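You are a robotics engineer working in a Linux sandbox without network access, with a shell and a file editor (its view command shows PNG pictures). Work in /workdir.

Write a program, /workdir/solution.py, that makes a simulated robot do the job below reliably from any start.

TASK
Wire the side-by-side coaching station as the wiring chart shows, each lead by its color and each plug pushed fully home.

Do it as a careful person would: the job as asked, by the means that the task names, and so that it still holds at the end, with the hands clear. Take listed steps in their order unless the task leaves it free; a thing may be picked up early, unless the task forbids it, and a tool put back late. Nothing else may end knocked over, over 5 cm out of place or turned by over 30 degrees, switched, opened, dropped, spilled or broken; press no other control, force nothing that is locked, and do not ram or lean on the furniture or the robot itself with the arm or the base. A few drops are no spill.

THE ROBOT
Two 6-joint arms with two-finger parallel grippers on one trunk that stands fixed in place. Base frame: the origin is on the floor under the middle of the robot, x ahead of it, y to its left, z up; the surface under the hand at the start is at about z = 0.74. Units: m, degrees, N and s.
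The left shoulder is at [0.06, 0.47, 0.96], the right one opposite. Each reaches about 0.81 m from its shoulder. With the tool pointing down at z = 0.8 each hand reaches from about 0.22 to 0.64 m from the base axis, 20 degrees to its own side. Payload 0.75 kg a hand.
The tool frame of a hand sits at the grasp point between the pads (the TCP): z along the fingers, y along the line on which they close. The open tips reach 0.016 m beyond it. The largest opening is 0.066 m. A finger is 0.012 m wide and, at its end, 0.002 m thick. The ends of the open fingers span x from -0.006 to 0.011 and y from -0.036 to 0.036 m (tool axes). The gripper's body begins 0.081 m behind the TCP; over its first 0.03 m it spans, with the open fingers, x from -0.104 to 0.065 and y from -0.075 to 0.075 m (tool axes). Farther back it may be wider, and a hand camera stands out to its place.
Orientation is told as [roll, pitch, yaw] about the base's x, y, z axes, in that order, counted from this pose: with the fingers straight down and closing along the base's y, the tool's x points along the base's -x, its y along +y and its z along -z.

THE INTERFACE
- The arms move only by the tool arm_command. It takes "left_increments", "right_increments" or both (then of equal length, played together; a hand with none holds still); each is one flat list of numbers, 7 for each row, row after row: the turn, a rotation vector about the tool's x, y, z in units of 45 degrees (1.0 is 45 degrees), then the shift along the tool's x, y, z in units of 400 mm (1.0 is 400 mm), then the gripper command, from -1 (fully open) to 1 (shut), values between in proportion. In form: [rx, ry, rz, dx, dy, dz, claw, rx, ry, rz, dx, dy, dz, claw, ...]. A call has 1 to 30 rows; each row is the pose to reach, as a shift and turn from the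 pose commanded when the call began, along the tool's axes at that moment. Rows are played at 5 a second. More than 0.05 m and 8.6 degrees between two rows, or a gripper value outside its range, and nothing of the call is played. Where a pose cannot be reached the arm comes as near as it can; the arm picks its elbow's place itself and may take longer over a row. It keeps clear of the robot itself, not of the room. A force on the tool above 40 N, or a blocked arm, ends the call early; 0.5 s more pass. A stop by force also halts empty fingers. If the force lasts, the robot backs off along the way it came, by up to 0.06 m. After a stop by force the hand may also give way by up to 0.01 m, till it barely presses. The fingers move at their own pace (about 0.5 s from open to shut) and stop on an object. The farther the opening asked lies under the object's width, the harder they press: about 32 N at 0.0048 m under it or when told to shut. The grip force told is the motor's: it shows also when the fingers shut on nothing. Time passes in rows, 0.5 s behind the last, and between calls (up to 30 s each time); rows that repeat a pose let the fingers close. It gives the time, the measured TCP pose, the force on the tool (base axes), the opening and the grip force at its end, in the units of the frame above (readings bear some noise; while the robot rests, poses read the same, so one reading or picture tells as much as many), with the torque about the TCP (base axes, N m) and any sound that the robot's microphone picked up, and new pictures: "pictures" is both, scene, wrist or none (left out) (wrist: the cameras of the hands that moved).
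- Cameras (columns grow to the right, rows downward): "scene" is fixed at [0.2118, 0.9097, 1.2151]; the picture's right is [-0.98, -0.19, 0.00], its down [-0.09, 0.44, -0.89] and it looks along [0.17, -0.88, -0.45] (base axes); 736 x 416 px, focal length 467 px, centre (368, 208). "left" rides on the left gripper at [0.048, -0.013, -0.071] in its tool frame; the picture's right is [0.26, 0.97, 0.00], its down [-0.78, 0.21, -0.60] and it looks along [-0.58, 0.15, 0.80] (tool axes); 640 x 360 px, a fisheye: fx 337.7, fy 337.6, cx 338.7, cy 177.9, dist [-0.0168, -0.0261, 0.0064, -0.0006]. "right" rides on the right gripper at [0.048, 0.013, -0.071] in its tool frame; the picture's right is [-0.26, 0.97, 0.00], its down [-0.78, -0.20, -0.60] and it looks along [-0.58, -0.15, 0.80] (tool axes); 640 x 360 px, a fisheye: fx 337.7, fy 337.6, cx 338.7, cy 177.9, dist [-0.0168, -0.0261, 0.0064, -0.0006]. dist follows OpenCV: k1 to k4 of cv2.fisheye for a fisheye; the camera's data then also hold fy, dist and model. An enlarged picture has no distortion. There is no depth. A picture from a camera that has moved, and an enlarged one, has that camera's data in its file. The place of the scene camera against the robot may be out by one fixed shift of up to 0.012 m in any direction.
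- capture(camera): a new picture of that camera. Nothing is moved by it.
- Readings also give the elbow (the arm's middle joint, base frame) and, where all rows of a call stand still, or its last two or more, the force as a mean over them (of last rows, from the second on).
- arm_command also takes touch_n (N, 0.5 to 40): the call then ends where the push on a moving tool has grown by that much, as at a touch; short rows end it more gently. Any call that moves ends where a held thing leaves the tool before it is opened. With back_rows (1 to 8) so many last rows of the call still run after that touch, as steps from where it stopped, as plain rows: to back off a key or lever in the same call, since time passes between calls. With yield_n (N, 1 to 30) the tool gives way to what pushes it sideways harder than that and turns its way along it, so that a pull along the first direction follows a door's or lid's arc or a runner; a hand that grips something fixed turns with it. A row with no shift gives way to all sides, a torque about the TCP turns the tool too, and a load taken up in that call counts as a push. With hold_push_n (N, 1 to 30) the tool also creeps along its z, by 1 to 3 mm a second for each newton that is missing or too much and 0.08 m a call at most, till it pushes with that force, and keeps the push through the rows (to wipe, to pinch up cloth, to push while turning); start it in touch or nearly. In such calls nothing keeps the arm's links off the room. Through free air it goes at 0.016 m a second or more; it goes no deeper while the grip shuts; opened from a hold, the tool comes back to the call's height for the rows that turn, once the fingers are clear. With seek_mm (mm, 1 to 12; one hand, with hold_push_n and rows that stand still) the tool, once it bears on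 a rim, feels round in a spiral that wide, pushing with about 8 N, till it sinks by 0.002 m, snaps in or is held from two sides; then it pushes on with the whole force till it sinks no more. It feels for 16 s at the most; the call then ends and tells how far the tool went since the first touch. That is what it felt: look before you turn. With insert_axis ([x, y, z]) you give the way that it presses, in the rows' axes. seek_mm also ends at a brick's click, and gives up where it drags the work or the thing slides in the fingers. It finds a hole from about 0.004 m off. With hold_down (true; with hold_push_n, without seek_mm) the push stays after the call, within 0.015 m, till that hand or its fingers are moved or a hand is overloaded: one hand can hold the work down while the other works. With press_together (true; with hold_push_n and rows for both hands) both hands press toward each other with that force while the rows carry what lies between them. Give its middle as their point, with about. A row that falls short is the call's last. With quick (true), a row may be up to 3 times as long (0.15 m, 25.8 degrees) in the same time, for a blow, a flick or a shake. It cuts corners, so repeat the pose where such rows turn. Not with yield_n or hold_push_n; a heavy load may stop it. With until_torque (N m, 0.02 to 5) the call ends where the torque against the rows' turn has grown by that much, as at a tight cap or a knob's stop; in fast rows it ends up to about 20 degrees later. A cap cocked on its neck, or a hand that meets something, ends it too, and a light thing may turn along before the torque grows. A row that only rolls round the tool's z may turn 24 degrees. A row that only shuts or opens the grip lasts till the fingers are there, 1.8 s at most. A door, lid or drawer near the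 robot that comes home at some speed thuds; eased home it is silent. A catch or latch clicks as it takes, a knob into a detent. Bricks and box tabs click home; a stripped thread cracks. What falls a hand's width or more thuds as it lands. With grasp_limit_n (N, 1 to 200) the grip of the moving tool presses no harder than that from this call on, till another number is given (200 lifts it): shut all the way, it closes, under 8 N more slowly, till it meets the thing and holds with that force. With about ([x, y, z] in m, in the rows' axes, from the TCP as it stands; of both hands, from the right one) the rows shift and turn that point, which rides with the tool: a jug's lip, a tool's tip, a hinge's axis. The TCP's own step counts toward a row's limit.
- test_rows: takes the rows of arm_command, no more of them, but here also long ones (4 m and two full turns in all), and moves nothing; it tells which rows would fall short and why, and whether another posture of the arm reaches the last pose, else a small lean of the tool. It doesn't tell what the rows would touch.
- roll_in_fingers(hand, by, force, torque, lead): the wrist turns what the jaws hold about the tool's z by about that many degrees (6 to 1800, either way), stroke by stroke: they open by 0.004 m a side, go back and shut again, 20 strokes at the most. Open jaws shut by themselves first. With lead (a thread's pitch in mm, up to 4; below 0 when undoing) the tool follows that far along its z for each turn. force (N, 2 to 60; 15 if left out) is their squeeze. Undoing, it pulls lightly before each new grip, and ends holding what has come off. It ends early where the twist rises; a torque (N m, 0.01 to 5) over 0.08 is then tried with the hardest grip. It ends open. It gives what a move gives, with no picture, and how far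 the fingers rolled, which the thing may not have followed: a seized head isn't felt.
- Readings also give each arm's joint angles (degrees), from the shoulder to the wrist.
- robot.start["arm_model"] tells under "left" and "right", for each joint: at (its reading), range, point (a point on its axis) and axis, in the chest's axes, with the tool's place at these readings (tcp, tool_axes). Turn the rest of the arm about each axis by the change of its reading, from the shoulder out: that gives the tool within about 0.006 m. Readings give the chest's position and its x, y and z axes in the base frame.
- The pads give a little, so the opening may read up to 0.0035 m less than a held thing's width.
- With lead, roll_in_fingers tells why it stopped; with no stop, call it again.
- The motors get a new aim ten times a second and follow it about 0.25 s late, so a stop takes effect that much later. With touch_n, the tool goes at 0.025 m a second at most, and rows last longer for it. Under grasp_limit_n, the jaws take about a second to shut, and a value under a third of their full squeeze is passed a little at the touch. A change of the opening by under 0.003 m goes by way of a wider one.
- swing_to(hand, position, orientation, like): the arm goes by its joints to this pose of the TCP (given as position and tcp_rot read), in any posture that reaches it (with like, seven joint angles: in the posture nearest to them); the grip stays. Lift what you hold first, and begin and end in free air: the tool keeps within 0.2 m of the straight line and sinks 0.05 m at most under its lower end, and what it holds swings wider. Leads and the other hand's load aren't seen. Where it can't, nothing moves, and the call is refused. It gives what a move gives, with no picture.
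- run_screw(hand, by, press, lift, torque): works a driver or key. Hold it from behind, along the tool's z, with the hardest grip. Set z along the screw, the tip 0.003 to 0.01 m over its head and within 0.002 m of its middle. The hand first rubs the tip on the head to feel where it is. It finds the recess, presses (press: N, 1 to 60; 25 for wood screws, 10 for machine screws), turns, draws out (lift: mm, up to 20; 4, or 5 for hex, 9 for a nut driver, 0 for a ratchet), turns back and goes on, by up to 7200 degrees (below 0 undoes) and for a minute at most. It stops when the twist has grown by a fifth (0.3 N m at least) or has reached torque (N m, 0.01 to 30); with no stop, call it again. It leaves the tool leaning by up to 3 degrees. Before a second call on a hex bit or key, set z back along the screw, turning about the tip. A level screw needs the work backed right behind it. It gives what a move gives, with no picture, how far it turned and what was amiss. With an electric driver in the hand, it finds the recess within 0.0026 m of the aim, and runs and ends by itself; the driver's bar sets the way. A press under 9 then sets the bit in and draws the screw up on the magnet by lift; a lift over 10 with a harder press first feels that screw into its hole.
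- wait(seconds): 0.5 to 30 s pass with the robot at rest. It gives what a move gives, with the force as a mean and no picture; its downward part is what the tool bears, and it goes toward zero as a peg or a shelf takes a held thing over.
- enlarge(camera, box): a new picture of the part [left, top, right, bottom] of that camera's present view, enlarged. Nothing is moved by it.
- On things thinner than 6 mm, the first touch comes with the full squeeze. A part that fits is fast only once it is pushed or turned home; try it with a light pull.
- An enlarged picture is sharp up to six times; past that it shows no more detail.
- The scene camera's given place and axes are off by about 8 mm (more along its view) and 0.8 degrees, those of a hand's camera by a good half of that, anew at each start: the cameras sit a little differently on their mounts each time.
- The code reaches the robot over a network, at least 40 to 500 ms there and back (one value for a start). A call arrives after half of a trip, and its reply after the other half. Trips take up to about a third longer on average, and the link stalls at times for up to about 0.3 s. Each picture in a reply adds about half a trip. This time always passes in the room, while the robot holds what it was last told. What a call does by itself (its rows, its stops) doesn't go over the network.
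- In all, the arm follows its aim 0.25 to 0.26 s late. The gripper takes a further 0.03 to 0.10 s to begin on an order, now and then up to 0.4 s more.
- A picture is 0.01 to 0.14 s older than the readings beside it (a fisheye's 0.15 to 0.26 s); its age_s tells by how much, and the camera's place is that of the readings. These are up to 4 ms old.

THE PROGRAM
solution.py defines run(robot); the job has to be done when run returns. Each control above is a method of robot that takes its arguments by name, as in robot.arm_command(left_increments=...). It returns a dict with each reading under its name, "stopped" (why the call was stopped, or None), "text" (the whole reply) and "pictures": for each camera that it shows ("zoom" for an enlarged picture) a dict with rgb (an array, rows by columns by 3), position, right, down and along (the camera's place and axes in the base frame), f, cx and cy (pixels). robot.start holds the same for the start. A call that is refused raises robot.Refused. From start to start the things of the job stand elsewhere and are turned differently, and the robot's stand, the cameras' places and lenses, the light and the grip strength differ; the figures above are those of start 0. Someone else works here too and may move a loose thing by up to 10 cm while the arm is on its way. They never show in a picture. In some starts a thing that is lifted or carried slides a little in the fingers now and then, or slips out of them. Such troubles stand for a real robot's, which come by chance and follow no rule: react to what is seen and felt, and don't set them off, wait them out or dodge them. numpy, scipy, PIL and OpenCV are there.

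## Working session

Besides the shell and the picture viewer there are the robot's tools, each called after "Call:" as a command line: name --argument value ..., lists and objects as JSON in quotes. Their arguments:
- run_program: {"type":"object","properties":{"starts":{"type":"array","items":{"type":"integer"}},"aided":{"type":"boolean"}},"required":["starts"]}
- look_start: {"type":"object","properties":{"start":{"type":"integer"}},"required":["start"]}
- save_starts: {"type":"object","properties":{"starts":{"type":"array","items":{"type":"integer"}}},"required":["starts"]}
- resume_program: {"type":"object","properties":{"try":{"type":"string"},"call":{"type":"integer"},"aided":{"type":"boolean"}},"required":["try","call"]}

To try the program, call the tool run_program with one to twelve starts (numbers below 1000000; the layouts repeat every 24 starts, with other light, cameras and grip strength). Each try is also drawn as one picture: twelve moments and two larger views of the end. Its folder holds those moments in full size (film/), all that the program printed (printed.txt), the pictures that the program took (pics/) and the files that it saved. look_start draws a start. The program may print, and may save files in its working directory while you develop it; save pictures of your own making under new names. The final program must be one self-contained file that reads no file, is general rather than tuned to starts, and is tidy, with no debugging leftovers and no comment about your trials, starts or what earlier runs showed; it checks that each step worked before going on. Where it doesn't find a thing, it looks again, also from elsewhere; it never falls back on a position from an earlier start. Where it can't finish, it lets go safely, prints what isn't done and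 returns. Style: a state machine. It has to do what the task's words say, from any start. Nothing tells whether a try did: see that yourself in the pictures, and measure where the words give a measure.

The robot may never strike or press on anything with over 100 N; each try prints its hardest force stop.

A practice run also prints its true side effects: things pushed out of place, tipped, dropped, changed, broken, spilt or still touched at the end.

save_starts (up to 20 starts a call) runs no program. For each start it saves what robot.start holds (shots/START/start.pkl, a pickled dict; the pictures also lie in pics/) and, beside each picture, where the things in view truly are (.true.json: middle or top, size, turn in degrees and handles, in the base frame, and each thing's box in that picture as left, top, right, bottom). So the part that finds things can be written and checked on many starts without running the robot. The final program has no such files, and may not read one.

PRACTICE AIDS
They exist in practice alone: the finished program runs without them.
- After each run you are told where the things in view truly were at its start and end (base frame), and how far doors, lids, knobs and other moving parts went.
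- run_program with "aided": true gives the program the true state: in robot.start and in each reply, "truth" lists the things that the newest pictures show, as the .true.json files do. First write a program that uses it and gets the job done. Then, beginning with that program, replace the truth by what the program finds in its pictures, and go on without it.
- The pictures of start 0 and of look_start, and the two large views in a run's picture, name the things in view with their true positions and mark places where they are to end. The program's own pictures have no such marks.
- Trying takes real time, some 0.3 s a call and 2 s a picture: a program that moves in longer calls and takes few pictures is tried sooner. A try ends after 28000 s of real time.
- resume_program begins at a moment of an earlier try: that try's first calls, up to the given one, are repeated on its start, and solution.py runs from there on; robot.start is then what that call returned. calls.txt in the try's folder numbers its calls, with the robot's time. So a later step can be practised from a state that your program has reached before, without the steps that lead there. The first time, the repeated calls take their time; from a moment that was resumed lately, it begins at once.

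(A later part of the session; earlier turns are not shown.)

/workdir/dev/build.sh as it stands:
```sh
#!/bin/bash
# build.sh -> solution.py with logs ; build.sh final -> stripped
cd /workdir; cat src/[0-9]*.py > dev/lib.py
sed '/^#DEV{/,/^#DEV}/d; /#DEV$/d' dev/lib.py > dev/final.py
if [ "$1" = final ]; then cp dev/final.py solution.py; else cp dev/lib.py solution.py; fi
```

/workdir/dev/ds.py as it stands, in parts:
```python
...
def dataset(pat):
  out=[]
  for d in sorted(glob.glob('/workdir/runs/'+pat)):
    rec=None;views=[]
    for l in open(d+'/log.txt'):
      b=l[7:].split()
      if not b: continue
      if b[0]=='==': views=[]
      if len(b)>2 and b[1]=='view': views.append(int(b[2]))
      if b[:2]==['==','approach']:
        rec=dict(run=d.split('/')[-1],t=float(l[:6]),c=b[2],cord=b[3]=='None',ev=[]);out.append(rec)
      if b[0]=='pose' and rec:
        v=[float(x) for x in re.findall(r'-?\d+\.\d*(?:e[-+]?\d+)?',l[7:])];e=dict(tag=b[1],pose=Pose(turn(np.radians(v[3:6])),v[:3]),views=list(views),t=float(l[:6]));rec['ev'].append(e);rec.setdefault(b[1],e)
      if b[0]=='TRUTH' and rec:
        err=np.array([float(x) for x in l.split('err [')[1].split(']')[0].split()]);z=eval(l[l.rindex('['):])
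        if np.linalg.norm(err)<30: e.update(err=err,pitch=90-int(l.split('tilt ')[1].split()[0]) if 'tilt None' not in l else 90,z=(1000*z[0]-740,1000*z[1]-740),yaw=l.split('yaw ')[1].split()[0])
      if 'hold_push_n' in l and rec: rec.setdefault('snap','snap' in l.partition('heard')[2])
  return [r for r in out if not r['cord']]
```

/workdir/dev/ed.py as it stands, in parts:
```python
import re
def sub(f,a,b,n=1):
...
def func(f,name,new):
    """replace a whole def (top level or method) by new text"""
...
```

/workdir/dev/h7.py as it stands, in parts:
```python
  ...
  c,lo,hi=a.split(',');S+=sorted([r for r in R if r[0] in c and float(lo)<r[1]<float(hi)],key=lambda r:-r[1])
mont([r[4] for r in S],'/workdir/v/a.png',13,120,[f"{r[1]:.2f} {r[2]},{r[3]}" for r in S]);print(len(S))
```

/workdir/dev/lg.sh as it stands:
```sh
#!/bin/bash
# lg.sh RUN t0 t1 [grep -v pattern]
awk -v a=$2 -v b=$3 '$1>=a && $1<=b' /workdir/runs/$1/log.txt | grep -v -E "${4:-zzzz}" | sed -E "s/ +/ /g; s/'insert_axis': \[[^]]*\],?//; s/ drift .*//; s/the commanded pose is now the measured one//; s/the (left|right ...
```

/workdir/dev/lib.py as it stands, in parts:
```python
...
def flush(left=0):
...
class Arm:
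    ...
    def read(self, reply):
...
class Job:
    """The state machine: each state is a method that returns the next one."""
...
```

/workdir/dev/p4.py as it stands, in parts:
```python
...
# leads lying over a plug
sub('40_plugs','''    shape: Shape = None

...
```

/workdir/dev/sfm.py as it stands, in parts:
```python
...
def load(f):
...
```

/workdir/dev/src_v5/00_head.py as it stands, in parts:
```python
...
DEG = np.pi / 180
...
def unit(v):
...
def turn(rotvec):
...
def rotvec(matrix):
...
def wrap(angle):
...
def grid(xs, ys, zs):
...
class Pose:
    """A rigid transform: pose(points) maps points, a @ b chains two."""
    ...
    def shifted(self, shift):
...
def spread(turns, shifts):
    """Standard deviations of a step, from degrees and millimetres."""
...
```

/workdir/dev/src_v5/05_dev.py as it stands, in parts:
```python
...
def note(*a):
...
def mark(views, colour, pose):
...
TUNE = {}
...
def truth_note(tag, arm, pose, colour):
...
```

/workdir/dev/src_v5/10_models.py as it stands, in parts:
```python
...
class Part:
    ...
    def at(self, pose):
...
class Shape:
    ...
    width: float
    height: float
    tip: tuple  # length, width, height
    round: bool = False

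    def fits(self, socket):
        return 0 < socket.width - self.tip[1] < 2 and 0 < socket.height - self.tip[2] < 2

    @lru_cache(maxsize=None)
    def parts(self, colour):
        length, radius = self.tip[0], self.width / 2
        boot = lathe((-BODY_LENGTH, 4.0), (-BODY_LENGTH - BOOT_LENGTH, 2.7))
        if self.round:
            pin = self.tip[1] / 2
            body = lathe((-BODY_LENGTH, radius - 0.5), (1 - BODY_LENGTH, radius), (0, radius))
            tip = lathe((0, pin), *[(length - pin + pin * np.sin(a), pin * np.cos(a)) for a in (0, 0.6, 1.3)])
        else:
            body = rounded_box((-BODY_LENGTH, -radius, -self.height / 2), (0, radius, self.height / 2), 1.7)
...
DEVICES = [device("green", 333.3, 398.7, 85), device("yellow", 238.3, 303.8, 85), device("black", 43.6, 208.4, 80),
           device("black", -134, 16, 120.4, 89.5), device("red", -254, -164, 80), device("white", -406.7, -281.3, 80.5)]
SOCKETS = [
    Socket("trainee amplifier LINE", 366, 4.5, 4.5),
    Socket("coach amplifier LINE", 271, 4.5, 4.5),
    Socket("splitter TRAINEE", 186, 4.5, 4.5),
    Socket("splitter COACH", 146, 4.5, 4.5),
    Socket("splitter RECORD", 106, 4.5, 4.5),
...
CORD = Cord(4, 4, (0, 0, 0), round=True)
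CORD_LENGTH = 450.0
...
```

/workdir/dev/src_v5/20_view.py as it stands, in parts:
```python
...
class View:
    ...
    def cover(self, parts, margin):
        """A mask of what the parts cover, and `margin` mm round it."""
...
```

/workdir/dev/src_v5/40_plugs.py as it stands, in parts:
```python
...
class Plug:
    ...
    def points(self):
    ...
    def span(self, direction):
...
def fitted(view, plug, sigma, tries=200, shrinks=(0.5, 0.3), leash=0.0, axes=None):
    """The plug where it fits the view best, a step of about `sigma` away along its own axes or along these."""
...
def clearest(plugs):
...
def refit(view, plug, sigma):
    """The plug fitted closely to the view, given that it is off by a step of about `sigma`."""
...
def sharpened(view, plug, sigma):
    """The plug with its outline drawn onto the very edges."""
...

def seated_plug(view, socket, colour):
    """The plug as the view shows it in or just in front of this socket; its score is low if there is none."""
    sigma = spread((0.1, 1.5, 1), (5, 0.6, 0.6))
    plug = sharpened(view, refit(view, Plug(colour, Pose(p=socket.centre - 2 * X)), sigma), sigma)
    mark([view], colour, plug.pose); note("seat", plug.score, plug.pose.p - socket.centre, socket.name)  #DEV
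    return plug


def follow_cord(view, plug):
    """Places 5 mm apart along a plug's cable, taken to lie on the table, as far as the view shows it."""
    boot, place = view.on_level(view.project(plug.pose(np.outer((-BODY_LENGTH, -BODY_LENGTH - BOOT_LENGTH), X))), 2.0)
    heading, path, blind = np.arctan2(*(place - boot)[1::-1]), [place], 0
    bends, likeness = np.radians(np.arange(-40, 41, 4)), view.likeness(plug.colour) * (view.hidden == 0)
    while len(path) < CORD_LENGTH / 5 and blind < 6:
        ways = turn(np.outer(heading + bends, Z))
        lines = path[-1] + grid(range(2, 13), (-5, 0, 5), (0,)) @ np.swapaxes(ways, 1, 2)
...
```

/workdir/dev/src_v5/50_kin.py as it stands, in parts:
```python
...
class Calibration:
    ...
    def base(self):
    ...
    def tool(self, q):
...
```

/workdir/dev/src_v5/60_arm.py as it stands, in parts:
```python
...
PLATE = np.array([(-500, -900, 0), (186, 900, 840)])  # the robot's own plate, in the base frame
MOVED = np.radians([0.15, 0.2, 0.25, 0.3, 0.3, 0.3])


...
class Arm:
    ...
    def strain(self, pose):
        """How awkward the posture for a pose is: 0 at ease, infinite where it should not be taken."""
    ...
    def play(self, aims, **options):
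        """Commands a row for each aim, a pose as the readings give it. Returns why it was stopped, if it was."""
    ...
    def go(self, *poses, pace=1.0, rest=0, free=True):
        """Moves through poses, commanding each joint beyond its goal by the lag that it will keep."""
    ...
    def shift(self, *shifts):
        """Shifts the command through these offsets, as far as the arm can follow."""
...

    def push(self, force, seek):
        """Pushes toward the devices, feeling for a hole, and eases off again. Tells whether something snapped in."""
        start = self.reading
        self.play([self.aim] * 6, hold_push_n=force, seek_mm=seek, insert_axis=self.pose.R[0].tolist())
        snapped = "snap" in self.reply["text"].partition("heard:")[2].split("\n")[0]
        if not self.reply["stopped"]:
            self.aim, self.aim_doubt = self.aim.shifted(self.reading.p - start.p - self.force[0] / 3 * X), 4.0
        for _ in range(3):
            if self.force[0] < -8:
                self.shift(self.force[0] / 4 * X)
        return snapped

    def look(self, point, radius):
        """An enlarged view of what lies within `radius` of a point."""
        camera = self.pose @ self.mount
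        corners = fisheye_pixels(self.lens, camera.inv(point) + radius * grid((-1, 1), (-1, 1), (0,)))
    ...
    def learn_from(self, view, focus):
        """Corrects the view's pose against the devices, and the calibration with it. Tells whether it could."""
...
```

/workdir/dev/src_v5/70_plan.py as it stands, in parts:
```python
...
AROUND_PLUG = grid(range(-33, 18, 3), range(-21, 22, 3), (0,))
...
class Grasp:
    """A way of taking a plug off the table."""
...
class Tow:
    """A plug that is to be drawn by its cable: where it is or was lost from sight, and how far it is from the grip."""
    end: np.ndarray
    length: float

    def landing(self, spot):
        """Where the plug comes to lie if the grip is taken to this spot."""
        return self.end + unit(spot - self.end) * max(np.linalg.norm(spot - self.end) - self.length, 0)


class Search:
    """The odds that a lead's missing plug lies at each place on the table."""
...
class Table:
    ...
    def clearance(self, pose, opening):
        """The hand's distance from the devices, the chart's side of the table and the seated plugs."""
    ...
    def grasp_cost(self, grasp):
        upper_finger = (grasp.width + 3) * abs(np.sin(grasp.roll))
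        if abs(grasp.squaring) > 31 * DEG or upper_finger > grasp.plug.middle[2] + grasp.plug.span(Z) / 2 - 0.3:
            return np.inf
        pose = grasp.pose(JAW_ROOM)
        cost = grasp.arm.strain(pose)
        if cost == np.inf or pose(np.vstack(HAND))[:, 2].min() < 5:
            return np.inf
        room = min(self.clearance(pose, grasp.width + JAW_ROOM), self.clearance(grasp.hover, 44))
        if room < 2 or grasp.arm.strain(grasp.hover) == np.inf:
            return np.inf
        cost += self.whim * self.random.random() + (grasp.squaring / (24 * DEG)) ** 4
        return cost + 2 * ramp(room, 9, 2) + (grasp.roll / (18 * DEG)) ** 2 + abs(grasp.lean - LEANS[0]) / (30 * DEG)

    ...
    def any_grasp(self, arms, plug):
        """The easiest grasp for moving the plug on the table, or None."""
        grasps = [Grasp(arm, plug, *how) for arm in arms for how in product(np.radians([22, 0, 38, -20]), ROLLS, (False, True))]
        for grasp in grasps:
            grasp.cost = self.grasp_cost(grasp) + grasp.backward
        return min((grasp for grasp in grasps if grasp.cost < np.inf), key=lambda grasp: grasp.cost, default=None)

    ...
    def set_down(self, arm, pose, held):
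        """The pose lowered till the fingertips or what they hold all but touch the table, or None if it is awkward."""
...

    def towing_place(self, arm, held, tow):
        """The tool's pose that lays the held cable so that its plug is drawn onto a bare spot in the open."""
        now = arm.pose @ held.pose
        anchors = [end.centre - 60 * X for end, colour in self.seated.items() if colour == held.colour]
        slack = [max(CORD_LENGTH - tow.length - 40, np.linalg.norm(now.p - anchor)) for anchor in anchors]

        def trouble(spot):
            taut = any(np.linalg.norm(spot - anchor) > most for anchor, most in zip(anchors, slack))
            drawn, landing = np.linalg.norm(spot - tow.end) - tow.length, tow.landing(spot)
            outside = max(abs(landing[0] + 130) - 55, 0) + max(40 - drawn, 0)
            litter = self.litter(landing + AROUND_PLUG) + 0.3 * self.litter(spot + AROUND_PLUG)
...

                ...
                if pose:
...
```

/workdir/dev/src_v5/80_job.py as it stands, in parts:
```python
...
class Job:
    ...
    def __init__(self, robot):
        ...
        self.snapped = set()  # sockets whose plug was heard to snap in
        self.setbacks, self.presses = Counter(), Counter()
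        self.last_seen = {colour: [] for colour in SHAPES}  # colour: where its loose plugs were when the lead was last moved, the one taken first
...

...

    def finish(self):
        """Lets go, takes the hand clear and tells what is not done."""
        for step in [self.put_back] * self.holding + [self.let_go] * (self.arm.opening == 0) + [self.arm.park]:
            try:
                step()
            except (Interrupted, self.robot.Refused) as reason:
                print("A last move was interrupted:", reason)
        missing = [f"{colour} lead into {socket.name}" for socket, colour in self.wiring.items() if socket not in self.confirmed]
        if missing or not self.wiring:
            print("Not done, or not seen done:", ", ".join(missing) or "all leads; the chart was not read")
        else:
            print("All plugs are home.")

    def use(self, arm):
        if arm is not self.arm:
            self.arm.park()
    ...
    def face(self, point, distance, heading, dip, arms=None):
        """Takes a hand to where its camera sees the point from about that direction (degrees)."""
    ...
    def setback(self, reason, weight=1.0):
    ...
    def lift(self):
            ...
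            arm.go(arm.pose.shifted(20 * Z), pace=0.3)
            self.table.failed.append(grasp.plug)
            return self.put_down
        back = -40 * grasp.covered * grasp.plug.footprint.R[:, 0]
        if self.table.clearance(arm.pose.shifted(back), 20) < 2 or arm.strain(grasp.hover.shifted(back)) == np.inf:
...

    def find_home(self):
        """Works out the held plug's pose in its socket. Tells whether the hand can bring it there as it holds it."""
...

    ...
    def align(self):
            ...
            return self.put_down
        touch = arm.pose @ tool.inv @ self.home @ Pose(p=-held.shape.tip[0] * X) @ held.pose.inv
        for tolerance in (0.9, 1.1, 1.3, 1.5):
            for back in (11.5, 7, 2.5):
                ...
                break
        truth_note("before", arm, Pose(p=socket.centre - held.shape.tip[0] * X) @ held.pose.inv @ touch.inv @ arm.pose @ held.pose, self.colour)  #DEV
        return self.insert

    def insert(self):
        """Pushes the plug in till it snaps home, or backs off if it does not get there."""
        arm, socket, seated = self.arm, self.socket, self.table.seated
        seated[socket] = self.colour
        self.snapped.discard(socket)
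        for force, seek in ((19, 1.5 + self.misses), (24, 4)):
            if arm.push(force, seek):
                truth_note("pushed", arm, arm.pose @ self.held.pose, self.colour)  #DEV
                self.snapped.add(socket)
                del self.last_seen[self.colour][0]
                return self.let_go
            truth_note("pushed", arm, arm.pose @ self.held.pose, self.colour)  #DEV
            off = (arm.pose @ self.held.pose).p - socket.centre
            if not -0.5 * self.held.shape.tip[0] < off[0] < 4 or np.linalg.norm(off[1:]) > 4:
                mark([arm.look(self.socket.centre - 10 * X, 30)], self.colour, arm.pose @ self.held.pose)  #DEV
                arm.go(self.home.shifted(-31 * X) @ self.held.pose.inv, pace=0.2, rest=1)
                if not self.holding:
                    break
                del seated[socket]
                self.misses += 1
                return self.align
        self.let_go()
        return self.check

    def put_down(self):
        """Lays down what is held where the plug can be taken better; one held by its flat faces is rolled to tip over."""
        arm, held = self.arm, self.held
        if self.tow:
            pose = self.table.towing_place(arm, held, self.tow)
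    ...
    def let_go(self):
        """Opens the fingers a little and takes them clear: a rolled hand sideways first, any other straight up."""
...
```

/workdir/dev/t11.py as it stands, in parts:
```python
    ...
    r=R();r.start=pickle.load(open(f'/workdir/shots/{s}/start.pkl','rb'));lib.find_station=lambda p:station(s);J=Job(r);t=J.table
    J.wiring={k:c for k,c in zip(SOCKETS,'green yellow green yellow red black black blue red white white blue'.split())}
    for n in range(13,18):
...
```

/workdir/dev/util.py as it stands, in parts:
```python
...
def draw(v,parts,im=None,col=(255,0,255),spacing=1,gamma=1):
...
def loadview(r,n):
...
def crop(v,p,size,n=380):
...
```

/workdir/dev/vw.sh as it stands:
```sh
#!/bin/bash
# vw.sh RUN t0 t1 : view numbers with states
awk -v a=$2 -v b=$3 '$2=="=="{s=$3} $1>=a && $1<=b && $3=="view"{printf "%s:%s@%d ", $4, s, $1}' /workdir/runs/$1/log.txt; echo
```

```bash
cd /workdir/dev; cat > e6.py <<'E'
from ed import *
func('80_job','finish','''
    def finish(self):
        """Lets go, takes the hand clear and tells what is not done."""
        for step, due in ((self.put_back, self.holding), (self.let_go, self.arm.opening == 0), (self.arm.park, True)):
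            try:
                if due:
                    step()
            except (Interrupted, self.robot.Refused) as reason:
                print("A last move was interrupted:", reason)
        missing = [f"{colour} lead into {socket.name}" for socket, colour in self.wiring.items() if socket not in self.confirmed]
        if missing or not self.wiring:
            print("Not done, or not seen done:", ", ".join(missing) or "all leads; the chart was not read")
        else:
            print("All plugs are home.")
''')
func('60_arm','push','''
    def push(self, force, seek):
        """Pushes toward the devices, feeling for a hole, and eases off again. Tells whether something snapped in."""
        stopped = self.play([self.aim] * 6, hold_push_n=force, seek_mm=seek, insert_axis=self.pose.R[0].tolist())
        snapped = "snap" in self.reply["text"].partition("heard:")[2].split("\\n")[0]
        if not stopped:
            if "now the measured" not in self.reply["text"]:
                self.aim, self.aim_doubt = self.reading.shifted(WOUND_UP * (1, self.side, 1)), 4.0
            self.play([self.reading])
        for _ in range(3):
            if self.force[0] < -8:
                self.shift(self.force[0] / 4 * X)
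        return snapped
''')
sub('60_arm','MOVED = np.radians([0.15, 0.2, 0.25, 0.3, 0.3, 0.3])\n','''MOVED = np.radians([0.15, 0.2, 0.25, 0.3, 0.3, 0.3])  # a joint that turned more than this has broken free
WOUND_UP = np.array([13, 7, 6])  # how far a push that runs to its end leaves the left arm's command from the tool
''')
func('40_plugs','seated_plug','''
def seated_plug(view, socket, colour):
    """The plug as the view shows it in this socket, straight or standing out aslant; its score is low if there is none."""
    sigma = spread((0.1, 1.5, 1), (5, 0.6, 0.6))
    plug = sharpened(view, refit(view, Plug(colour, Pose(p=socket.centre - 2 * X)), sigma), sigma)
    TUNE["last"] = plug, None  #DEV
    if plug.score < 0.35:
        guesses = [Pose(R, socket.centre - 6 * R[:, 0]) for R in turn(grid((0,), (-10, 0), (-10, 0, 10)) * DEG)]
        aslant = clearest(fitted(view, Plug(colour, pose), spread((0, 3, 4), (3, 1, 1)), 300, (0.5, 0.3, 0.15)) for pose in guesses)[0]
        TUNE["last"] = plug, aslant  #DEV
        if aslant.score > 0.42:
            plug = aslant
    mark([view], colour, plug.pose); note("seat", plug.score, plug.pose.p - socket.centre, socket.name)  #DEV
    return plug
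''')
func('70_plan','landing','''
    def landing(self, spot):
        """Where the plug comes to lie if the grip is taken to this spot, on the table or above it."""
        way, reach = (spot - self.end) * (1, 1, 0), np.sqrt(max(self.length ** 2 - spot[2] ** 2, 0))
        return self.end + unit(way) * max(np.linalg.norm(way) - reach, 0)
''')
sub('70_plan','''    end: np.ndarray
    length: float
''','''    end: np.ndarray
    length: float
    least: float = 40.0  # how far it has to be drawn
''')
func('70_plan','towing_place','''
    def towing_poses(self, arm, held, tow, spots):
        """The tool's poses with the held cable at these spots, first those that draw its plug onto a bare place in the open."""
        now = arm.pose @ held.pose
        anchors = [end.centre - 60 * X for end, colour in self.seated.items() if colour == held.colour]
        slack = [max(CORD_LENGTH - tow.length - 40, np.linalg.norm(now.p - anchor)) for anchor in anchors]

        def trouble(spot):
            taut = any(np.linalg.norm(spot - anchor) > most for anchor, most in zip(anchors, slack))
            drawn, landing = np.linalg.norm(spot - tow.end) - tow.length, tow.landing(spot)
            outside = max(abs(landing[0] + 130) - 45, 0) + max(tow.least - drawn, 0)
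            litter = self.litter(landing + AROUND_PLUG) + 0.3 * self.litter(spot + AROUND_PLUG)
            return 100 * taut + outside / 20 + 6 * litter + np.linalg.norm(spot - now.p) / 120

        for spot in sorted(spots, key=trouble)[:60]:
            swing = wrap(np.arctan2(*(tow.end - spot)[1::-1]) - now.heading)
            for share in (0.7, 0.35, 0):
                yield Pose(turn((now.heading + share * swing) * Z), spot) @ held.pose.inv

    def towing_place(self, arm, held, tow):
        """The tool's pose that lays the held cable down so that its plug is drawn into the open, or None."""
        poses = self.towing_poses(arm, held, tow, grid(range(-200, -50, 20), range(-480, 500, 20), (2,)))
        return next(filter(None, (self.set_down(arm, pose, held) for pose in poses)), None)

    def hauling_place(self, arm, held, tow):
        """The tool's pose that raises the held cable so that its plug is drawn straight in from the table's edge, or None."""
        spots = grid(range(-160, 21, 20), tow.end[1] + np.arange(-90, 91, 30), np.linspace(35, max(0.8 * tow.length, 40), 8))
        poses = self.towing_poses(arm, held, tow, spots)
        return next((pose for pose in poses if arm.strain(pose) < 1.5 and self.clearance(pose, 30) > 15), None)
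''')
sub('70_plan','grasp.plug.span(Z) / 2 - 0.3:','grasp.plug.span(Z) / 2 - 1:')
sub('70_plan','self.grasp_cost(grasp) + grasp.backward','self.grasp_cost(grasp) + (grasp.backward != turned)')
sub('70_plan','''(False, True))]
        for grasp in grasps:''','''(False, True))]
        turned = plug.shape is CORD and plug.pose.R[0, 0] < -0.3
        for grasp in grasps:''')
sub('80_job','''            self.table.failed.append(grasp.plug)
            return self.put_down
        back =''','''            self.table.failed.append(grasp.plug)
            return self.haul if self.tow.end[0] < -232 else self.put_down
        back =''')
sub('80_job','''    def find_home(self):''','''    def haul(self):
        """Raises the cable toward the devices, to draw its plug in from the table's edge or up over it."""
        pose = self.table.hauling_place(self.arm, self.held, self.tow)
        if pose:
            self.arm.go(pose, pace=0.35)
            self.tow = replace(self.tow, end=self.tow.landing(pose(self.held.middle)), least=-10)
            note("hauled", pose.p, self.tow)  #DEV
        return self.put_down

    def find_home(self):''')
sub('80_job','''self.setbacks, self.presses = Counter(), Counter()''','''self.setbacks, self.stalls, self.presses = Counter(), Counter(), Counter()''')
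sub('80_job','''        touch = arm.pose @ tool.inv @ self.home @ Pose(p=-held.shape.tip[0] * X) @ held.pose.inv
''','''        touch = arm.pose @ tool.inv @ self.home @ Pose(p=first_touch(arm, socket, held.shape)) @ held.pose.inv
''')
sub('80_job','Pose(p=socket.centre - held.shape.tip[0] * X) @ held.pose.inv @ touch.inv','Pose(p=socket.centre + first_touch(arm, socket, held.shape)) @ held.pose.inv @ touch.inv')
sub('70_plan','''@lru_cache(maxsize=None)
def entry_strain''','''def first_touch(arm, socket, shape):
    """Where a plug is to be, from home, as its tip meets the socket.

    That is a little toward the shoulder, since the soft arm pushes away from there; a flat plug looks lower than it is.
    """
    to_shoulder = unit(arm.calibration.base(arm.linkage.points[1]) - socket.centre)
    return np.array([-shape.tip[0], to_shoulder[1] * (0.6 if shape.round else 1.1), 0.25 if shape.round else -0.6])


@lru_cache(maxsize=None)
def entry_strain''')
func('80_job','insert','''
    def insert(self):
        """Pushes the plug in till it snaps home, or backs off if it does not get there."""
        arm, socket, seated = self.arm, self.socket, self.table.seated
        seated[socket] = self.colour
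        self.snapped.discard(socket)
        for force, seek in ((19, 1.5 + self.stalls[socket] % 3), (24, 4)):
            if arm.push(force, seek):
                truth_note("pushed", arm, arm.pose @ self.held.pose, self.colour)  #DEV
                self.snapped.add(socket)
                del self.last_seen[self.colour][0]
                return self.let_go
            truth_note("pushed", arm, arm.pose @ self.held.pose, self.colour)  #DEV
            off = (arm.pose @ self.held.pose).p - socket.centre
            entered = -0.5 * self.held.shape.tip[0] < off[0] < 4 and np.linalg.norm(off[1:]) < 4
            if self.holding and not entered:
                mark([arm.look(self.socket.centre - 10 * X, 30)], self.colour, arm.pose @ self.held.pose)  #DEV
                arm.go(self.home.shifted(-31 * X) @ self.held.pose.inv, pace=0.2, rest=1)
            if not self.holding:
                break
            if not entered:
                del seated[socket]
                self.misses += 1
                self.stalls[socket] += 1
                return self.align
        self.let_go()
        return self.check
''')
func('80_job','check','''
    def look_along(self, socket, heading, dip):
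        """Looks at a socket from the arm's own side: the view, and the seated plugs' sockets in the middle of it."""
        side = self.arm.side if self.arm.side * socket.y > -100 else -self.arm.side
        point = socket.centre - 10 * X - 40 * side * Y
        view = self.face(point, 220, -side * heading, dip, [arm for arm in self.arms if arm.side == side]).look(point, 95)
        self.arm.learn_from(view, socket.centre)
        return view, [other for other in self.table.seated if abs(other.y - point[1]) < 65]

    def check(self):
        """Looks along the devices' front at how deep the plug sits in its socket, and at its neighbours."""
        socket, seated = self.socket, self.table.seated
        view, sockets = self.look_along(socket, 80, 68)
        seen = {other: seated_plug(view, other, seated[other]) for other in sockets}
        for other, plug in seen.items():
            tried = other in self.snapped or self.presses[other]
            if tried and plug.score > 0.35 and plug.pose.p[0] > -1.1 - 0.3 * min(self.presses[other], 2):
                self.confirmed.add(other)
        if socket in self.confirmed:
            return self.choose
        self.colour, plug = seated[socket], seen[socket]
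        if plug.score < 0.25:
            plug = seated_plug(self.look_along(socket, 55, 55)[0], socket, self.colour)
        if plug.score >= 0.25:
            self.setback("the plug is not fully home")
            self.grasp = Grasp(self.arm, plug, 0, 0)
            return self.press
        del seated[socket]
        self.last_seen[self.colour], self.presses[socket] = [socket.centre - 50 * X], 0
        self.setback("the plug is not in its socket")
        return self.choose
''')
E
python e6.py; ./build.sh; cat ds.py; cat > h11.py <<'E'
from util import *
import re
S={s.name:s for s in SOCKETS}
W=dict(zip(SOCKETS,'green yellow green yellow red black black blue red white white blue'.split()))
lib.note=lambda *a:0
out=[]
for d in sorted(glob.glob('/workdir/runs/01[456]*')):
    r=d.split('/')[-1];state=None
    for l in open(d+'/log.txt'):
        b=l[7:].split()
        if b[:1]==['==']: state=b[1]
        if len(b)>2 and b[1]=='view': n=int(b[2])
        if b[:1]==['seat'] and float(b[1])<0.36:
            s=S[l[l.index(']')+1:].strip()];v=loadview(r,n);v.built=v.cover(DEVICES,2.0)
            p=seated_plug(v,s,W[s]);a,c=TUNE['last']
            print(len(out),r,n,s.name,'%.2f'%a.score,c and ('%.2f'%c.score,(c.pose.p-s.centre).round(1),(rotvec(c.pose.R)/DEG).round(0)))
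            cv=crop(v,s.centre-15*X,80,250);im=draw(cv,[q.at((c or a).pose) for q in p.parts],spacing=2);cv2.putText(im,str(len(out)),(3,15),0,.5,(0,0,255));out.append(im)
while len(out)%7: out.append(0*out[0])
cv2.imwrite('/workdir/v/a.png',np.vstack([np.hstack(out[i:i+7]) for i in range(0,len(out),7)]))
E
python h11.py
```

```text
from util import *
import re
def dataset(pat):
  out=[]
  for d in sorted(glob.glob('/workdir/runs/'+pat)):
    rec=None;views=[]
    for l in open(d+'/log.txt'):
      b=l[7:].split()
      if not b: continue
      if b[0]=='==': views=[]
      if len(b)>2 and b[1]=='view': views.append(int(b[2]))
      if b[:2]==['==','approach']:
        rec=dict(run=d.split('/')[-1],t=float(l[:6]),c=b[2],cord=b[3]=='None',ev=[]);out.append(rec)
      if b[0]=='pose' and rec:
        v=[float(x) for x in re.findall(r'-?\d+\.\d*(?:e[-+]?\d+)?',l[7:])];e=dict(tag=b[1],pose=Pose(turn(np.radians(v[3:6])),v[:3]),views=list(views),t=float(l[:6]));rec['ev'].append(e);rec.setdefault(b[1],e)
      if b[0]=='TRUTH' and rec:
        err=np.array([float(x) for x in l.split('err [')[1].split(']')[0].split()]);z=eval(l[l.rindex('['):])
        if np.linalg.norm(err)<30: e.update(err=err,pitch=90-int(l.split('tilt ')[1].split()[0]) if 'tilt None' not in l else 90,z=(1000*z[0]-740,1000*z[1]-740),yaw=l.split('yaw ')[1].split()[0])
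      if 'hold_push_n' in l and rec: rec.setdefault('snap','snap' in l.partition('heard')[2])
  return [r for r in out if not r['cord']]
0 014_start31 38 splitter RECORD 0.01 ('0.05', array([-13.9,  -3.3,   1.5]), array([ 0., -2., 14.]))
1 014_start31 84 hub USB 0.04 ('0.07', array([ 0. , -2.2, -2. ]), array([-0.,  4.,  1.]))
2 014_start31 85 hub USB 0.05 ('0.07', array([-0.2, -1.5, -0.4]), array([-0.,  2.,  5.]))
3 014_start35 77 recorder USB 0.52 None
4 014_start37 56 splitter COACH -0.01 ('0.08', array([-13.7,  -3. ,   2.2]), array([ 0., -3., 11.]))
5 016_start67 71 console AUDIO 0.21 ('0.55', array([-3.8, -0.3, -2.3]), array([-0., -5., 10.]))
6 016_start67 115 console AUDIO 0.28 ('0.34', array([-0. , -1.6,  0.5]), array([-1., -9., -3.]))
7 016_start67 116 console AUDIO 0.25 ('0.36', array([-0.3,  0.4, -0.6]), array([ 0., -5.,  4.]))
8 016_start67 137 splitter PHONE 0.03 ('0.07', array([-3.5,  1.2, -2.4]), array([ 0., -8., -1.]))
```

View /workdir/v/a.png

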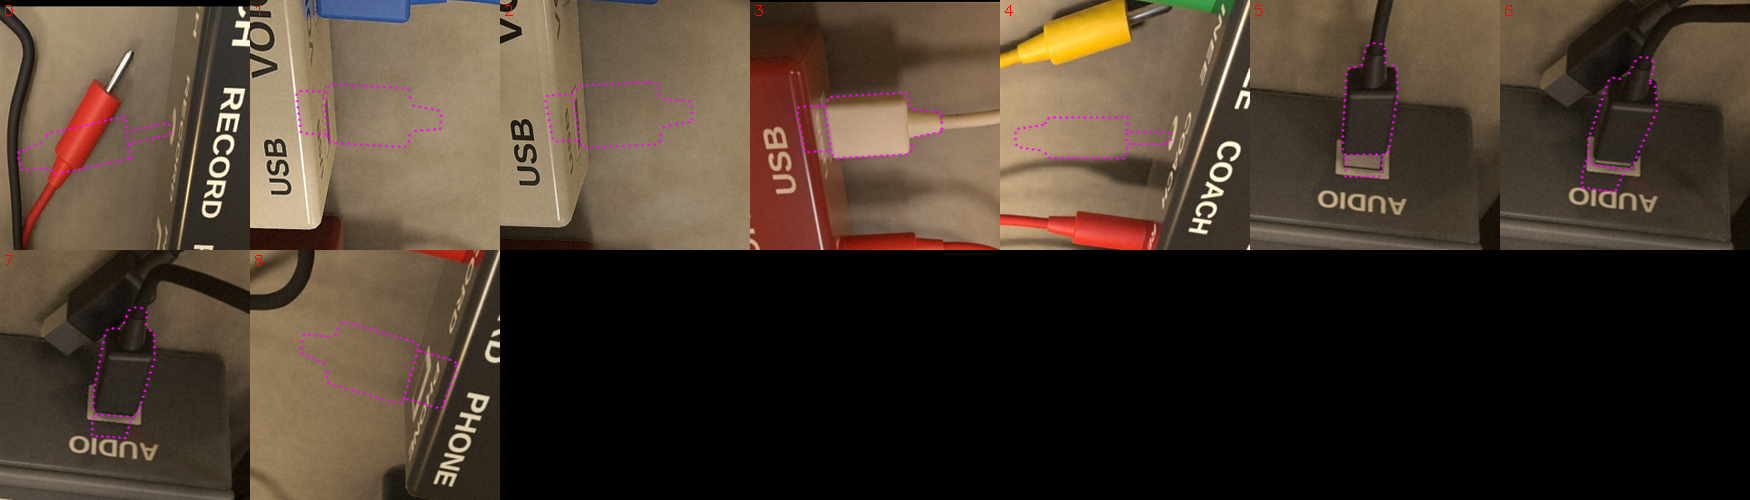

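```bash
cd /workdir/dev; cat > e7.py <<'E'
from ed import *
func('40_plugs','seated_plug','''
def seated_plug(view, socket, colour):
    """The plug as the view shows it in this socket, straight or standing out aslant; its score is low if there is none."""
    sigma = spread((0.1, 1.5, 1), (5, 0.6, 0.6))
    plug = sharpened(view, refit(view, Plug(colour, Pose(p=socket.centre - 2 * X)), sigma), sigma)
    if plug.score < 0.35:
        guesses = [Plug(colour, Pose(R, socket.centre - 6 * R[:, 0])) for R in turn(grid((0,), (-10, 0), (-10, 0, 10)) * DEG)]
        plug = clearest([plug] + [fitted(view, guess, spread((0, 3, 4), (3, 1, 1)), 300, (0.5, 0.3, 0.15)) for guess in guesses])[0]
    mark([view], colour, plug.pose); note("seat", plug.score, plug.pose.p - socket.centre, socket.name)  #DEV
    return plug
''')
sub('80_job','if plug.score < 0.25:\n            plug = seated','if plug.score < 0.2:\n            plug = seated')
sub('80_job','if plug.score >= 0.25:','if plug.score >= 0.2:')
E
python e7.py; ./build.sh; ls ../runs | grep 013; tail -50 ../runs/013*/solution.py; awk '$2>555 && $2<561 || $2>738 && $2<744' ../runs/016_start53/calls.txt; grep -n "def find_station" -A22 ../src/30_station.py
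```

```text
013_start21
import numpy as np, cv2
def run(robot):
    ims=[]
    def snap():
        s=robot.capture(camera="scene")["pictures"]["scene"]
        d=np.array([0.27,0.33,0.76])-np.array(s["position"]);z=d@s["along"];u=s["cx"]+s["f"]*(d@s["right"])/z;v=s["cy"]+s["f"]*(d@s["down"])/z
        a=robot.enlarge(camera="scene",box=[int(u-130),int(max(v-130,0)),int(u+130),int(min(v+130,415))])["pictures"]["zoom"]["rgb"]
        b=robot.capture(camera="left")["pictures"]["left"]["rgb"][::-1,::-1]
        ims.append(np.vstack([cv2.resize(a,(480,400)),cv2.resize(b,(480,270))]))
    snap()
    c=1-2*18/66
    robot.arm_command(left_increments=[0,0,0,0,0,0,c]*2);snap()
    robot.arm_command(left_increments=[0,0,0,0,0,-.05,c,0,0,0,0,0,-.11,c]);snap()
    robot.wait(seconds=3);snap()
    cv2.imwrite("exp.png",np.hstack(ims)[:,:,::-1])
307 555.3 s arm_command
308 555.4 s enlarge
309 559.6 s arm_command
310 559.7 s enlarge
386 742.2 s arm_command
387 742.3 s enlarge
81:def find_station(picture):
82-    """The station's rough pose in the base frame, from a picture of the scene camera."""
83-    view = View(picture, camera_pose(picture))
84-    pose = Match(view, DEVICES, Pose(p=(520, 0, TABLE_HEIGHT)), (6, 20), 20).search(spread((0.3, 0.3, 7), (60, 60, 3)), 6000)[0]
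85-    pose = Match(view, DEVICES, pose, (4, 10), 12).search(spread((0.5, 0.5, 2), (12, 20, 5)), 2000)[0]
86-    return Pose(turn(pose.heading * Z), np.r_[pose.p[:2], TABLE_HEIGHT])
87-
88-
```

```bash
cd /workdir/dev; cat > mkres.py <<'E'
# mkres.py layout x y "vacant names" limit : solution.py for resume_program
from util import *
st=pickle.load(open(f'/workdir/shots/{sys.argv[1]}/start.pkl','rb'))
am=json.loads(json.dumps(st['arm_model'],default=lambda a:a.tolist()))
src=open('lib.py').read()+f'''
DEV_LIMIT={sys.argv[5]}
class _R:
    def __init__(s,r): s.r=r; s.start=dict(r.wait(seconds=0.5)); s.start["arm_model"]={am!r}; s.start["pictures"]={{c:r.capture(camera=c)["pictures"][c] for c in("left","right","scene")}}
    def __getattr__(s,n): return getattr(s.r,n)
def run(robot):
    global find_station
    find_station=lambda p:Pose(p=({sys.argv[2]},{sys.argv[3]},740))
    J=Job(_R(robot))
    def preset():
        J.wiring=dict(zip(SOCKETS,'green yellow green yellow red black black blue red white white blue'.split()))
        J.table.seated={{s:c for s,c in J.wiring.items() if s.name not in {sys.argv[4]!r}}};J.snapped=set(J.table.seated)
        return J.survey
    J.read_chart=preset
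    J.run();flush()
'''
open('/workdir/solution.py','w').write(src)
E
python mkres.py 5 479.5 89 "splitter PHONE" 1250; python -c "import ast;ast.parse(open('/workdir/solution.py').read())"
```

```text
(no output)
```

Call:
resume_program --try "016_start53" --call 386 --aided true

```text
start 53: the program ran to its end; ended at 974 s after 117 calls; force stops 0; side effects: none; picture: runs/017_start53/film.png
truly, at the start (base frame, m): green lead middle [0.286, 0.235, 0.744]; green plug middle [0.245, 0.365, 0.746], turned 7.0 degrees; green plug middle [0.293, 0.368, 0.746], turned 8.0 degrees; black lead middle [0.288, 0.023, 0.743]; black plug middle [0.248, 0.151, 0.746], turned 8.0 degrees; black plug middle [0.295, 0.159, 0.747], turned 7.0 degrees; white lead middle [0.293, -0.276, 0.742]; white plug middle [0.234, -0.157, 0.745], turned 16.0 degrees; white plug middle [0.281, -0.144, 0.745], turned 16.0 degrees; yellow lead middle [0.321, 0.325, 0.743]; yellow plug middle [0.327, 0.46, 0.746], turned -12.0 degrees; yellow plug middle [0.373, 0.45, 0.746], turned -13.0 degrees; red lead middle [0.381, -0.055, 0.743]; red plug middle [0.363, 0.062, 0.746], turned 23.0 degrees; red plug middle [0.407, 0.08, 0.746], turned 23.0 degrees; blue lead middle [0.383, -0.262, 0.743]
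truly, at the end (base frame, m): green lead middle [0.343, 0.362, 0.753]; green plug middle [0.469, 0.455, 0.768], turned -90.0 degrees; green plug middle [0.469, 0.275, 0.768], turned -90.0 degrees; black lead middle [0.338, 0.104, 0.753]; black plug middle [0.469, 0.155, 0.768], turned -90.0 degrees; black plug middle [0.468, 0.065, 0.768], turned -90.0 degrees; white lead middle [0.339, -0.191, 0.752]; white plug middle [0.466, -0.141, 0.768], turned -90.0 degrees; white plug middle [0.466, -0.215, 0.768], turned -90.0 degrees; yellow lead middle [0.34, 0.303, 0.751]; yellow plug middle [0.469, 0.36, 0.768], turned -90.0 degrees; yellow plug middle [0.469, 0.235, 0.768], turned -90.0 degrees; red lead middle [0.371, 0.054, 0.751]; red plug middle [0.469, 0.195, 0.768], turned -90.0 degrees; red plug middle [0.469, -0.099, 0.768], turned -91.0 degrees; blue lead middle [0.355, -0.129, 0.751]
All plugs are home.
```

```bash
cd /workdir/dev; ./lg.sh 017_start53 780 975 "learn|view |located|lying|fits|order|pose|#" | grep -v "^ *[0-9.]* plug" | cut -c1-150 | sed -E 's/   \[.*//' ; ./vw.sh 017_start53 780 940
```

```text
  [-0.21 -0.01 0.15 -0.23 -0.18 0.21] [-1.17 1.75 0.69]  [-0.32 -0.35 0.02 0.45 0.11 -0.44] [-0.77 1. -2.97]  [ 1.6 0.32 -0.36 -1.24 0.48 1.9 ] [-0.23
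 804.2 == choose None None 0
 804.2 == search black None 0  [ 0.17 -0.72 0.67 0.74 -0.69 -0.03] [ 3.12 2.06 -1.85]  [ 0.24 0.57 -0.54 -0.69 0.47 0.58] [-1.21 -1.24 -0.2 ]  [-0.05 
 832.5 == choose_grasp black None 0
 832.5 == choose_cord black None 0
 832.5 !! a plug cannot be gripped where it lies  [-0.02 -0.57 0.08 0.34 0.24 -0.43] [ 1.46 -0.68 -2.19]
 835.5 cord right [-268.98 54.46 2. ] 105.56 lean 38.0 roll 22.0 False Tow(end=array([-287.37, 161.8 , 6.5 ]), length=110.0, least=40.0)
 835.5 == approach black None 0.5  [-0.5 1.36 -1.15 -0.75 -0.38 0.04] [-7.31 -4.75 0.23]  [ 0.45 -1.64 0.77 0.48 -0.82 -0.4 ] [ 2.62 -4.8 -13.89]
 845.4 TRUTH hover [0.192, 0.253, 0.746] err [-14.05 105.86 5.82] yaw 11.0 tilt 90 [0.74, 0.753]
 845.4 close 0.43
 845.4 hindrance 0.05 -15.5 pitch 0.09 roll 0.0 covered False room 7.0
 845.4 !! it does not lie as it seemed to
 845.4 == choose black None 0.75
 845.4 == choose_grasp black None 0.75
 845.4 == choose_cord black None 0.75
 845.4 !! a plug cannot be gripped where it lies  [ 0.96 0.27 -1.79 -1.78 1.27 1.54] [-5.07 1.62 -7.47]  [ 1.33 -0.97 0.71 0.3 0.59 1.12] [ 7. -0.1 1.
 862.2 cord left [-258.95 29.54 2. ] 101.33 lean 22.0 roll 22.0 False Tow(end=array([-265. , 53.8, 2. ]), length=125.0, least=40.0)
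 862.2 == approach black None 1.25  [ 0.15 0.99 -1.27 0.11 0.88 0.15] [0.13 2.48 1.94]
 868.3 TRUTH hover [0.192, 0.253, 0.746] err [-21.93 139.96 3.88] yaw 11.0 tilt 90 [0.74, 0.753]
 868.3 close 0.49
 868.3 hindrance 0.05 -15.5 pitch -0.19 roll 0.0 covered False room 13.0
 868.3 !! it does not lie as it seemed to
 868.3 == choose black None 1.5
 868.3 == choose_grasp black None 1.5
 868.3 == choose_cord black None 1.5
 868.3 !! a plug cannot be gripped where it lies  [-0.2 0.8 -0.23 0.27 0.37 -0.44] [-0.01 -0.08 2.55]
 876.0 cord right [-259.56 14.08 2. ] 98.25 lean 22.0 roll 22.0 False Tow(end=array([-285.83, 160.09, 6.5 ]), length=150.0, least=40.0)
 876.0 == approach black None 2.0  [ 0.3 1.05 -0.85 -1.17 -0.42 0.48] [-5.9 -2.69 0.35]  [ 0.39 -1.92 1.5 1.12 -1.37 -0.53] [ 4.08 -5.16 -13.29]
 886.6 TRUTH hover [0.192, 0.253, 0.746] err [-23.57 146.11 5.76] yaw 11.0 tilt 90 [0.74, 0.753]
 886.6 close 0.47
 886.6 hindrance 0.13 -15.5 pitch -0.03 roll 0.0 covered False room 7.0
 886.6 == take black None 2.0  [ 0.09 -0.74 0.18 0.33 -0.42 -0.08] [ 0.06 -3.23 -7.08]  [-0.06 0.2 -0.56 0.17 0.52 0.09] [-0. -0.75 -1.2 ]  [-0.07 0.3
 895.4 TRUTH gripped [0.192, 0.253, 0.746] err [-23.39 145.07 5.83] yaw 11.0 tilt 90 [0.74, 0.753]
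 895.4 aloft 1.08 2.3
 895.4 == lift black None 2.0  [ 0.03 0.68 -0.88 -0.14 0.33 0.28] [-0.25 -1. 2.59]
 896.9 == haul black None 2.0
 896.9 == put_down black None 2.0  [-0.07 0.05 0.25 -0.88 -0.32 0.51] [-1.67 2.78 2.49]  [ 0.02 -0.18 -0.04 -0.55 0.02 0.44] [-1.09 0.36 -1.5 ]
 902.5 == let_go black None 2.4
 905.9 == choose black None 2.4
 905.9 == search black None 2.4  [ 1.4 0.39 -0.87 -2.12 0.51 1.99] [-2.75 0.83 -2.47]  [-0.33 -0.7 0.05 0.47 -0.24 -0.76] [-0.98 0.12 -4.64]
 912.7 == choose_grasp black None 2.4
 912.7 grasp left [-143.01 43.01 6.5 ] 99.26 lean 22.0 roll 0.0 False -1.14
 912.7 == approach black splitter PHONE 2.4  [ 0.26 -1.19 1.18 0.24 -0.55 0.6 ] [ 3.27 0.32 -4.58]
 919.2 TRUTH hover [0.337, 0.133, 0.747] err [ 7.87 11.84 0.65] yaw 9.0 tilt 89 [0.74, 0.754]
 919.2 close 0.78
 919.2 hindrance 0.05 -15.5 pitch -0.0 roll 0.0 covered False room 7.0
 919.2 == take black splitter PHONE 2.4  [ 0.01 -0.17 0.27 0.2 -0.17 0.12] [ 0.94 -0.06 -0.16]  [ 0.1 -0.13 -0.39 0.02 0.54 0.07] [-0.02 1.38 -2.87]  
 925.0 TRUTH gripped [0.337, 0.133, 0.747] err [ 7.66 10.37 0.54] yaw 9.0 tilt 89 [0.74, 0.754]
 925.0 aloft 0.01 13.9
 925.0 == lift black splitter PHONE 2.4  [ 0.22 -0.46 -0.01 -0.13 0.07 0.32] [ 0.4 1.68 -3.78]
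 927.1 lifted 0.58 [ 0.02 1.46 -0.15 -0.78 0.08 -0.88]
 927.1 TRUTH lifted [0.339, 0.122, 0.793] err [ 8.14 11.15 1.03] yaw 9.0 tilt 89 [0.786, 0.8]
 927.1 == carry black splitter PHONE 2.4  [-0.17 0.24 -0.51 0.26 0.24 -0.5 ] [-2.1 0.26 -0.05]
 933.2 == align black splitter PHONE 2.4
 933.2 in hand 0.55 [ 0. -0.64 0.54 0.5 0.25 -0.24]
 933.2 TRUTH align [0.434, 0.155, 0.769] err [ 5.8 13.5 1.49] yaw -90.0 tilt 90 [0.762, 0.775]  [ 0.03 -0.01 -0.18 -0.25 0.05 0.34] [-1.06 0.73 -1.04]
 936.5 TRUTH before [0.451, 0.155, 0.768] err [ 5.11 13.7 1.09] yaw -90.0 tilt 89 [0.761, 0.775]
 936.5 == insert black splitter PHONE 2.4
 944.4 TRUTH pushed [0.469, 0.154, 0.768] err [ 5.56 14.07 1.03] yaw -90.0 tilt 89 [0.761, 0.775]
 944.4 == let_go black splitter PHONE 2.4
 947.2 == choose black splitter PHONE 2.4
 947.2 == inspect black splitter PHONE 2.4
 947.2 == check black trainee amplifier LINE 2.4  [ 0.09 0.3 -0.66 -0.95 -0.05 0.55] [-3.46 -2.31 -0.61]
 951.6 seat 0.57 [ 0.25 -0.2 -0.51] trainee amplifier LINE
 951.6 seat 0.53 [ 0.19 -0.04 -0.18] coach amplifier LINE
 951.6 == choose black trainee amplifier LINE 2.4
 951.6 == inspect black trainee amplifier LINE 2.4
 951.6 == check black splitter TRAINEE 2.4  [ 0.13 -0.66 -0.11 0.48 0.42 0.03] [ 1.23 2.26 -5.89]
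 954.2 seat 0.55 [-0.52 -0.47 -0.64] splitter TRAINEE
 954.2 seat 0.55 [-0.5 -0.58 -0.08] splitter COACH
 954.2 seat 0.52 [ 0.68 -0.4 0.8 ] splitter RECORD
 954.2 == choose black splitter TRAINEE 2.4
 954.2 == inspect black splitter TRAINEE 2.4
 954.2 == check black splitter PHONE 2.4  [ 0.18 -0.19 -0.32 0.35 -0.21 0.24] [-0.23 3.65 -3.53]
 956.6 seat 0.67 [-0.05 -0.75 -0.81] console AUDIO
 956.6 seat 0.6 [ 0.23 -0.21 -0.42] splitter PHONE
 956.6 == choose black splitter PHONE 2.4
 956.6 == inspect black splitter PHONE 2.4
 956.6 == check black console NET 2.4  [ 0.25 -0.79 0.82 0.68 -0.45 0.02] [ 3.94 2.82 -4.33]
 959.1 seat 0.65 [-0.47 -0.3 -1.19] console NET
 959.1 == choose black console NET 2.4
 959.1 == inspect black console NET 2.4  [ 0.55 0.41 -0.42 -1.44 1.15 0.91] [ 1.87 -2.23 -0.2 ]  [-0.01 -1.08 -0.34 0.21 -0.12 0.26] [ -2.18 -2.41 -11
 967.2 == check black hub VOICE 2.4  [-0.02 -0.68 0.28 -0.07 -0.22 0.13] [-0.11 0.4 -3.97]
 969.6 seat 0.63 [ 0.22 0.33 -0.69] hub USB
 969.6 seat 0.56 [-0.09 0.28 -0.68] hub VOICE
 969.6 == choose black hub VOICE 2.4
 969.6 == inspect black hub VOICE 2.4  [ 0.16 0.65 -0.8 -1.06 0.64 0.31] [-2.01 2.73 -1.11]
17:survey@783 18:survey@787 19:survey@795 20:survey@800 21:survey@804 22:search@808 23:search@817 24:search@820 25:search@829 26:search@832 27:choose_cord@835 28:approach@845 29:choose_cord@854 30:choose_cord@862 31:approach@868 32:choose_cord@876 33:approach@886 34:search@912 35:approach@919 36:lift@927 37:align@933 
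```

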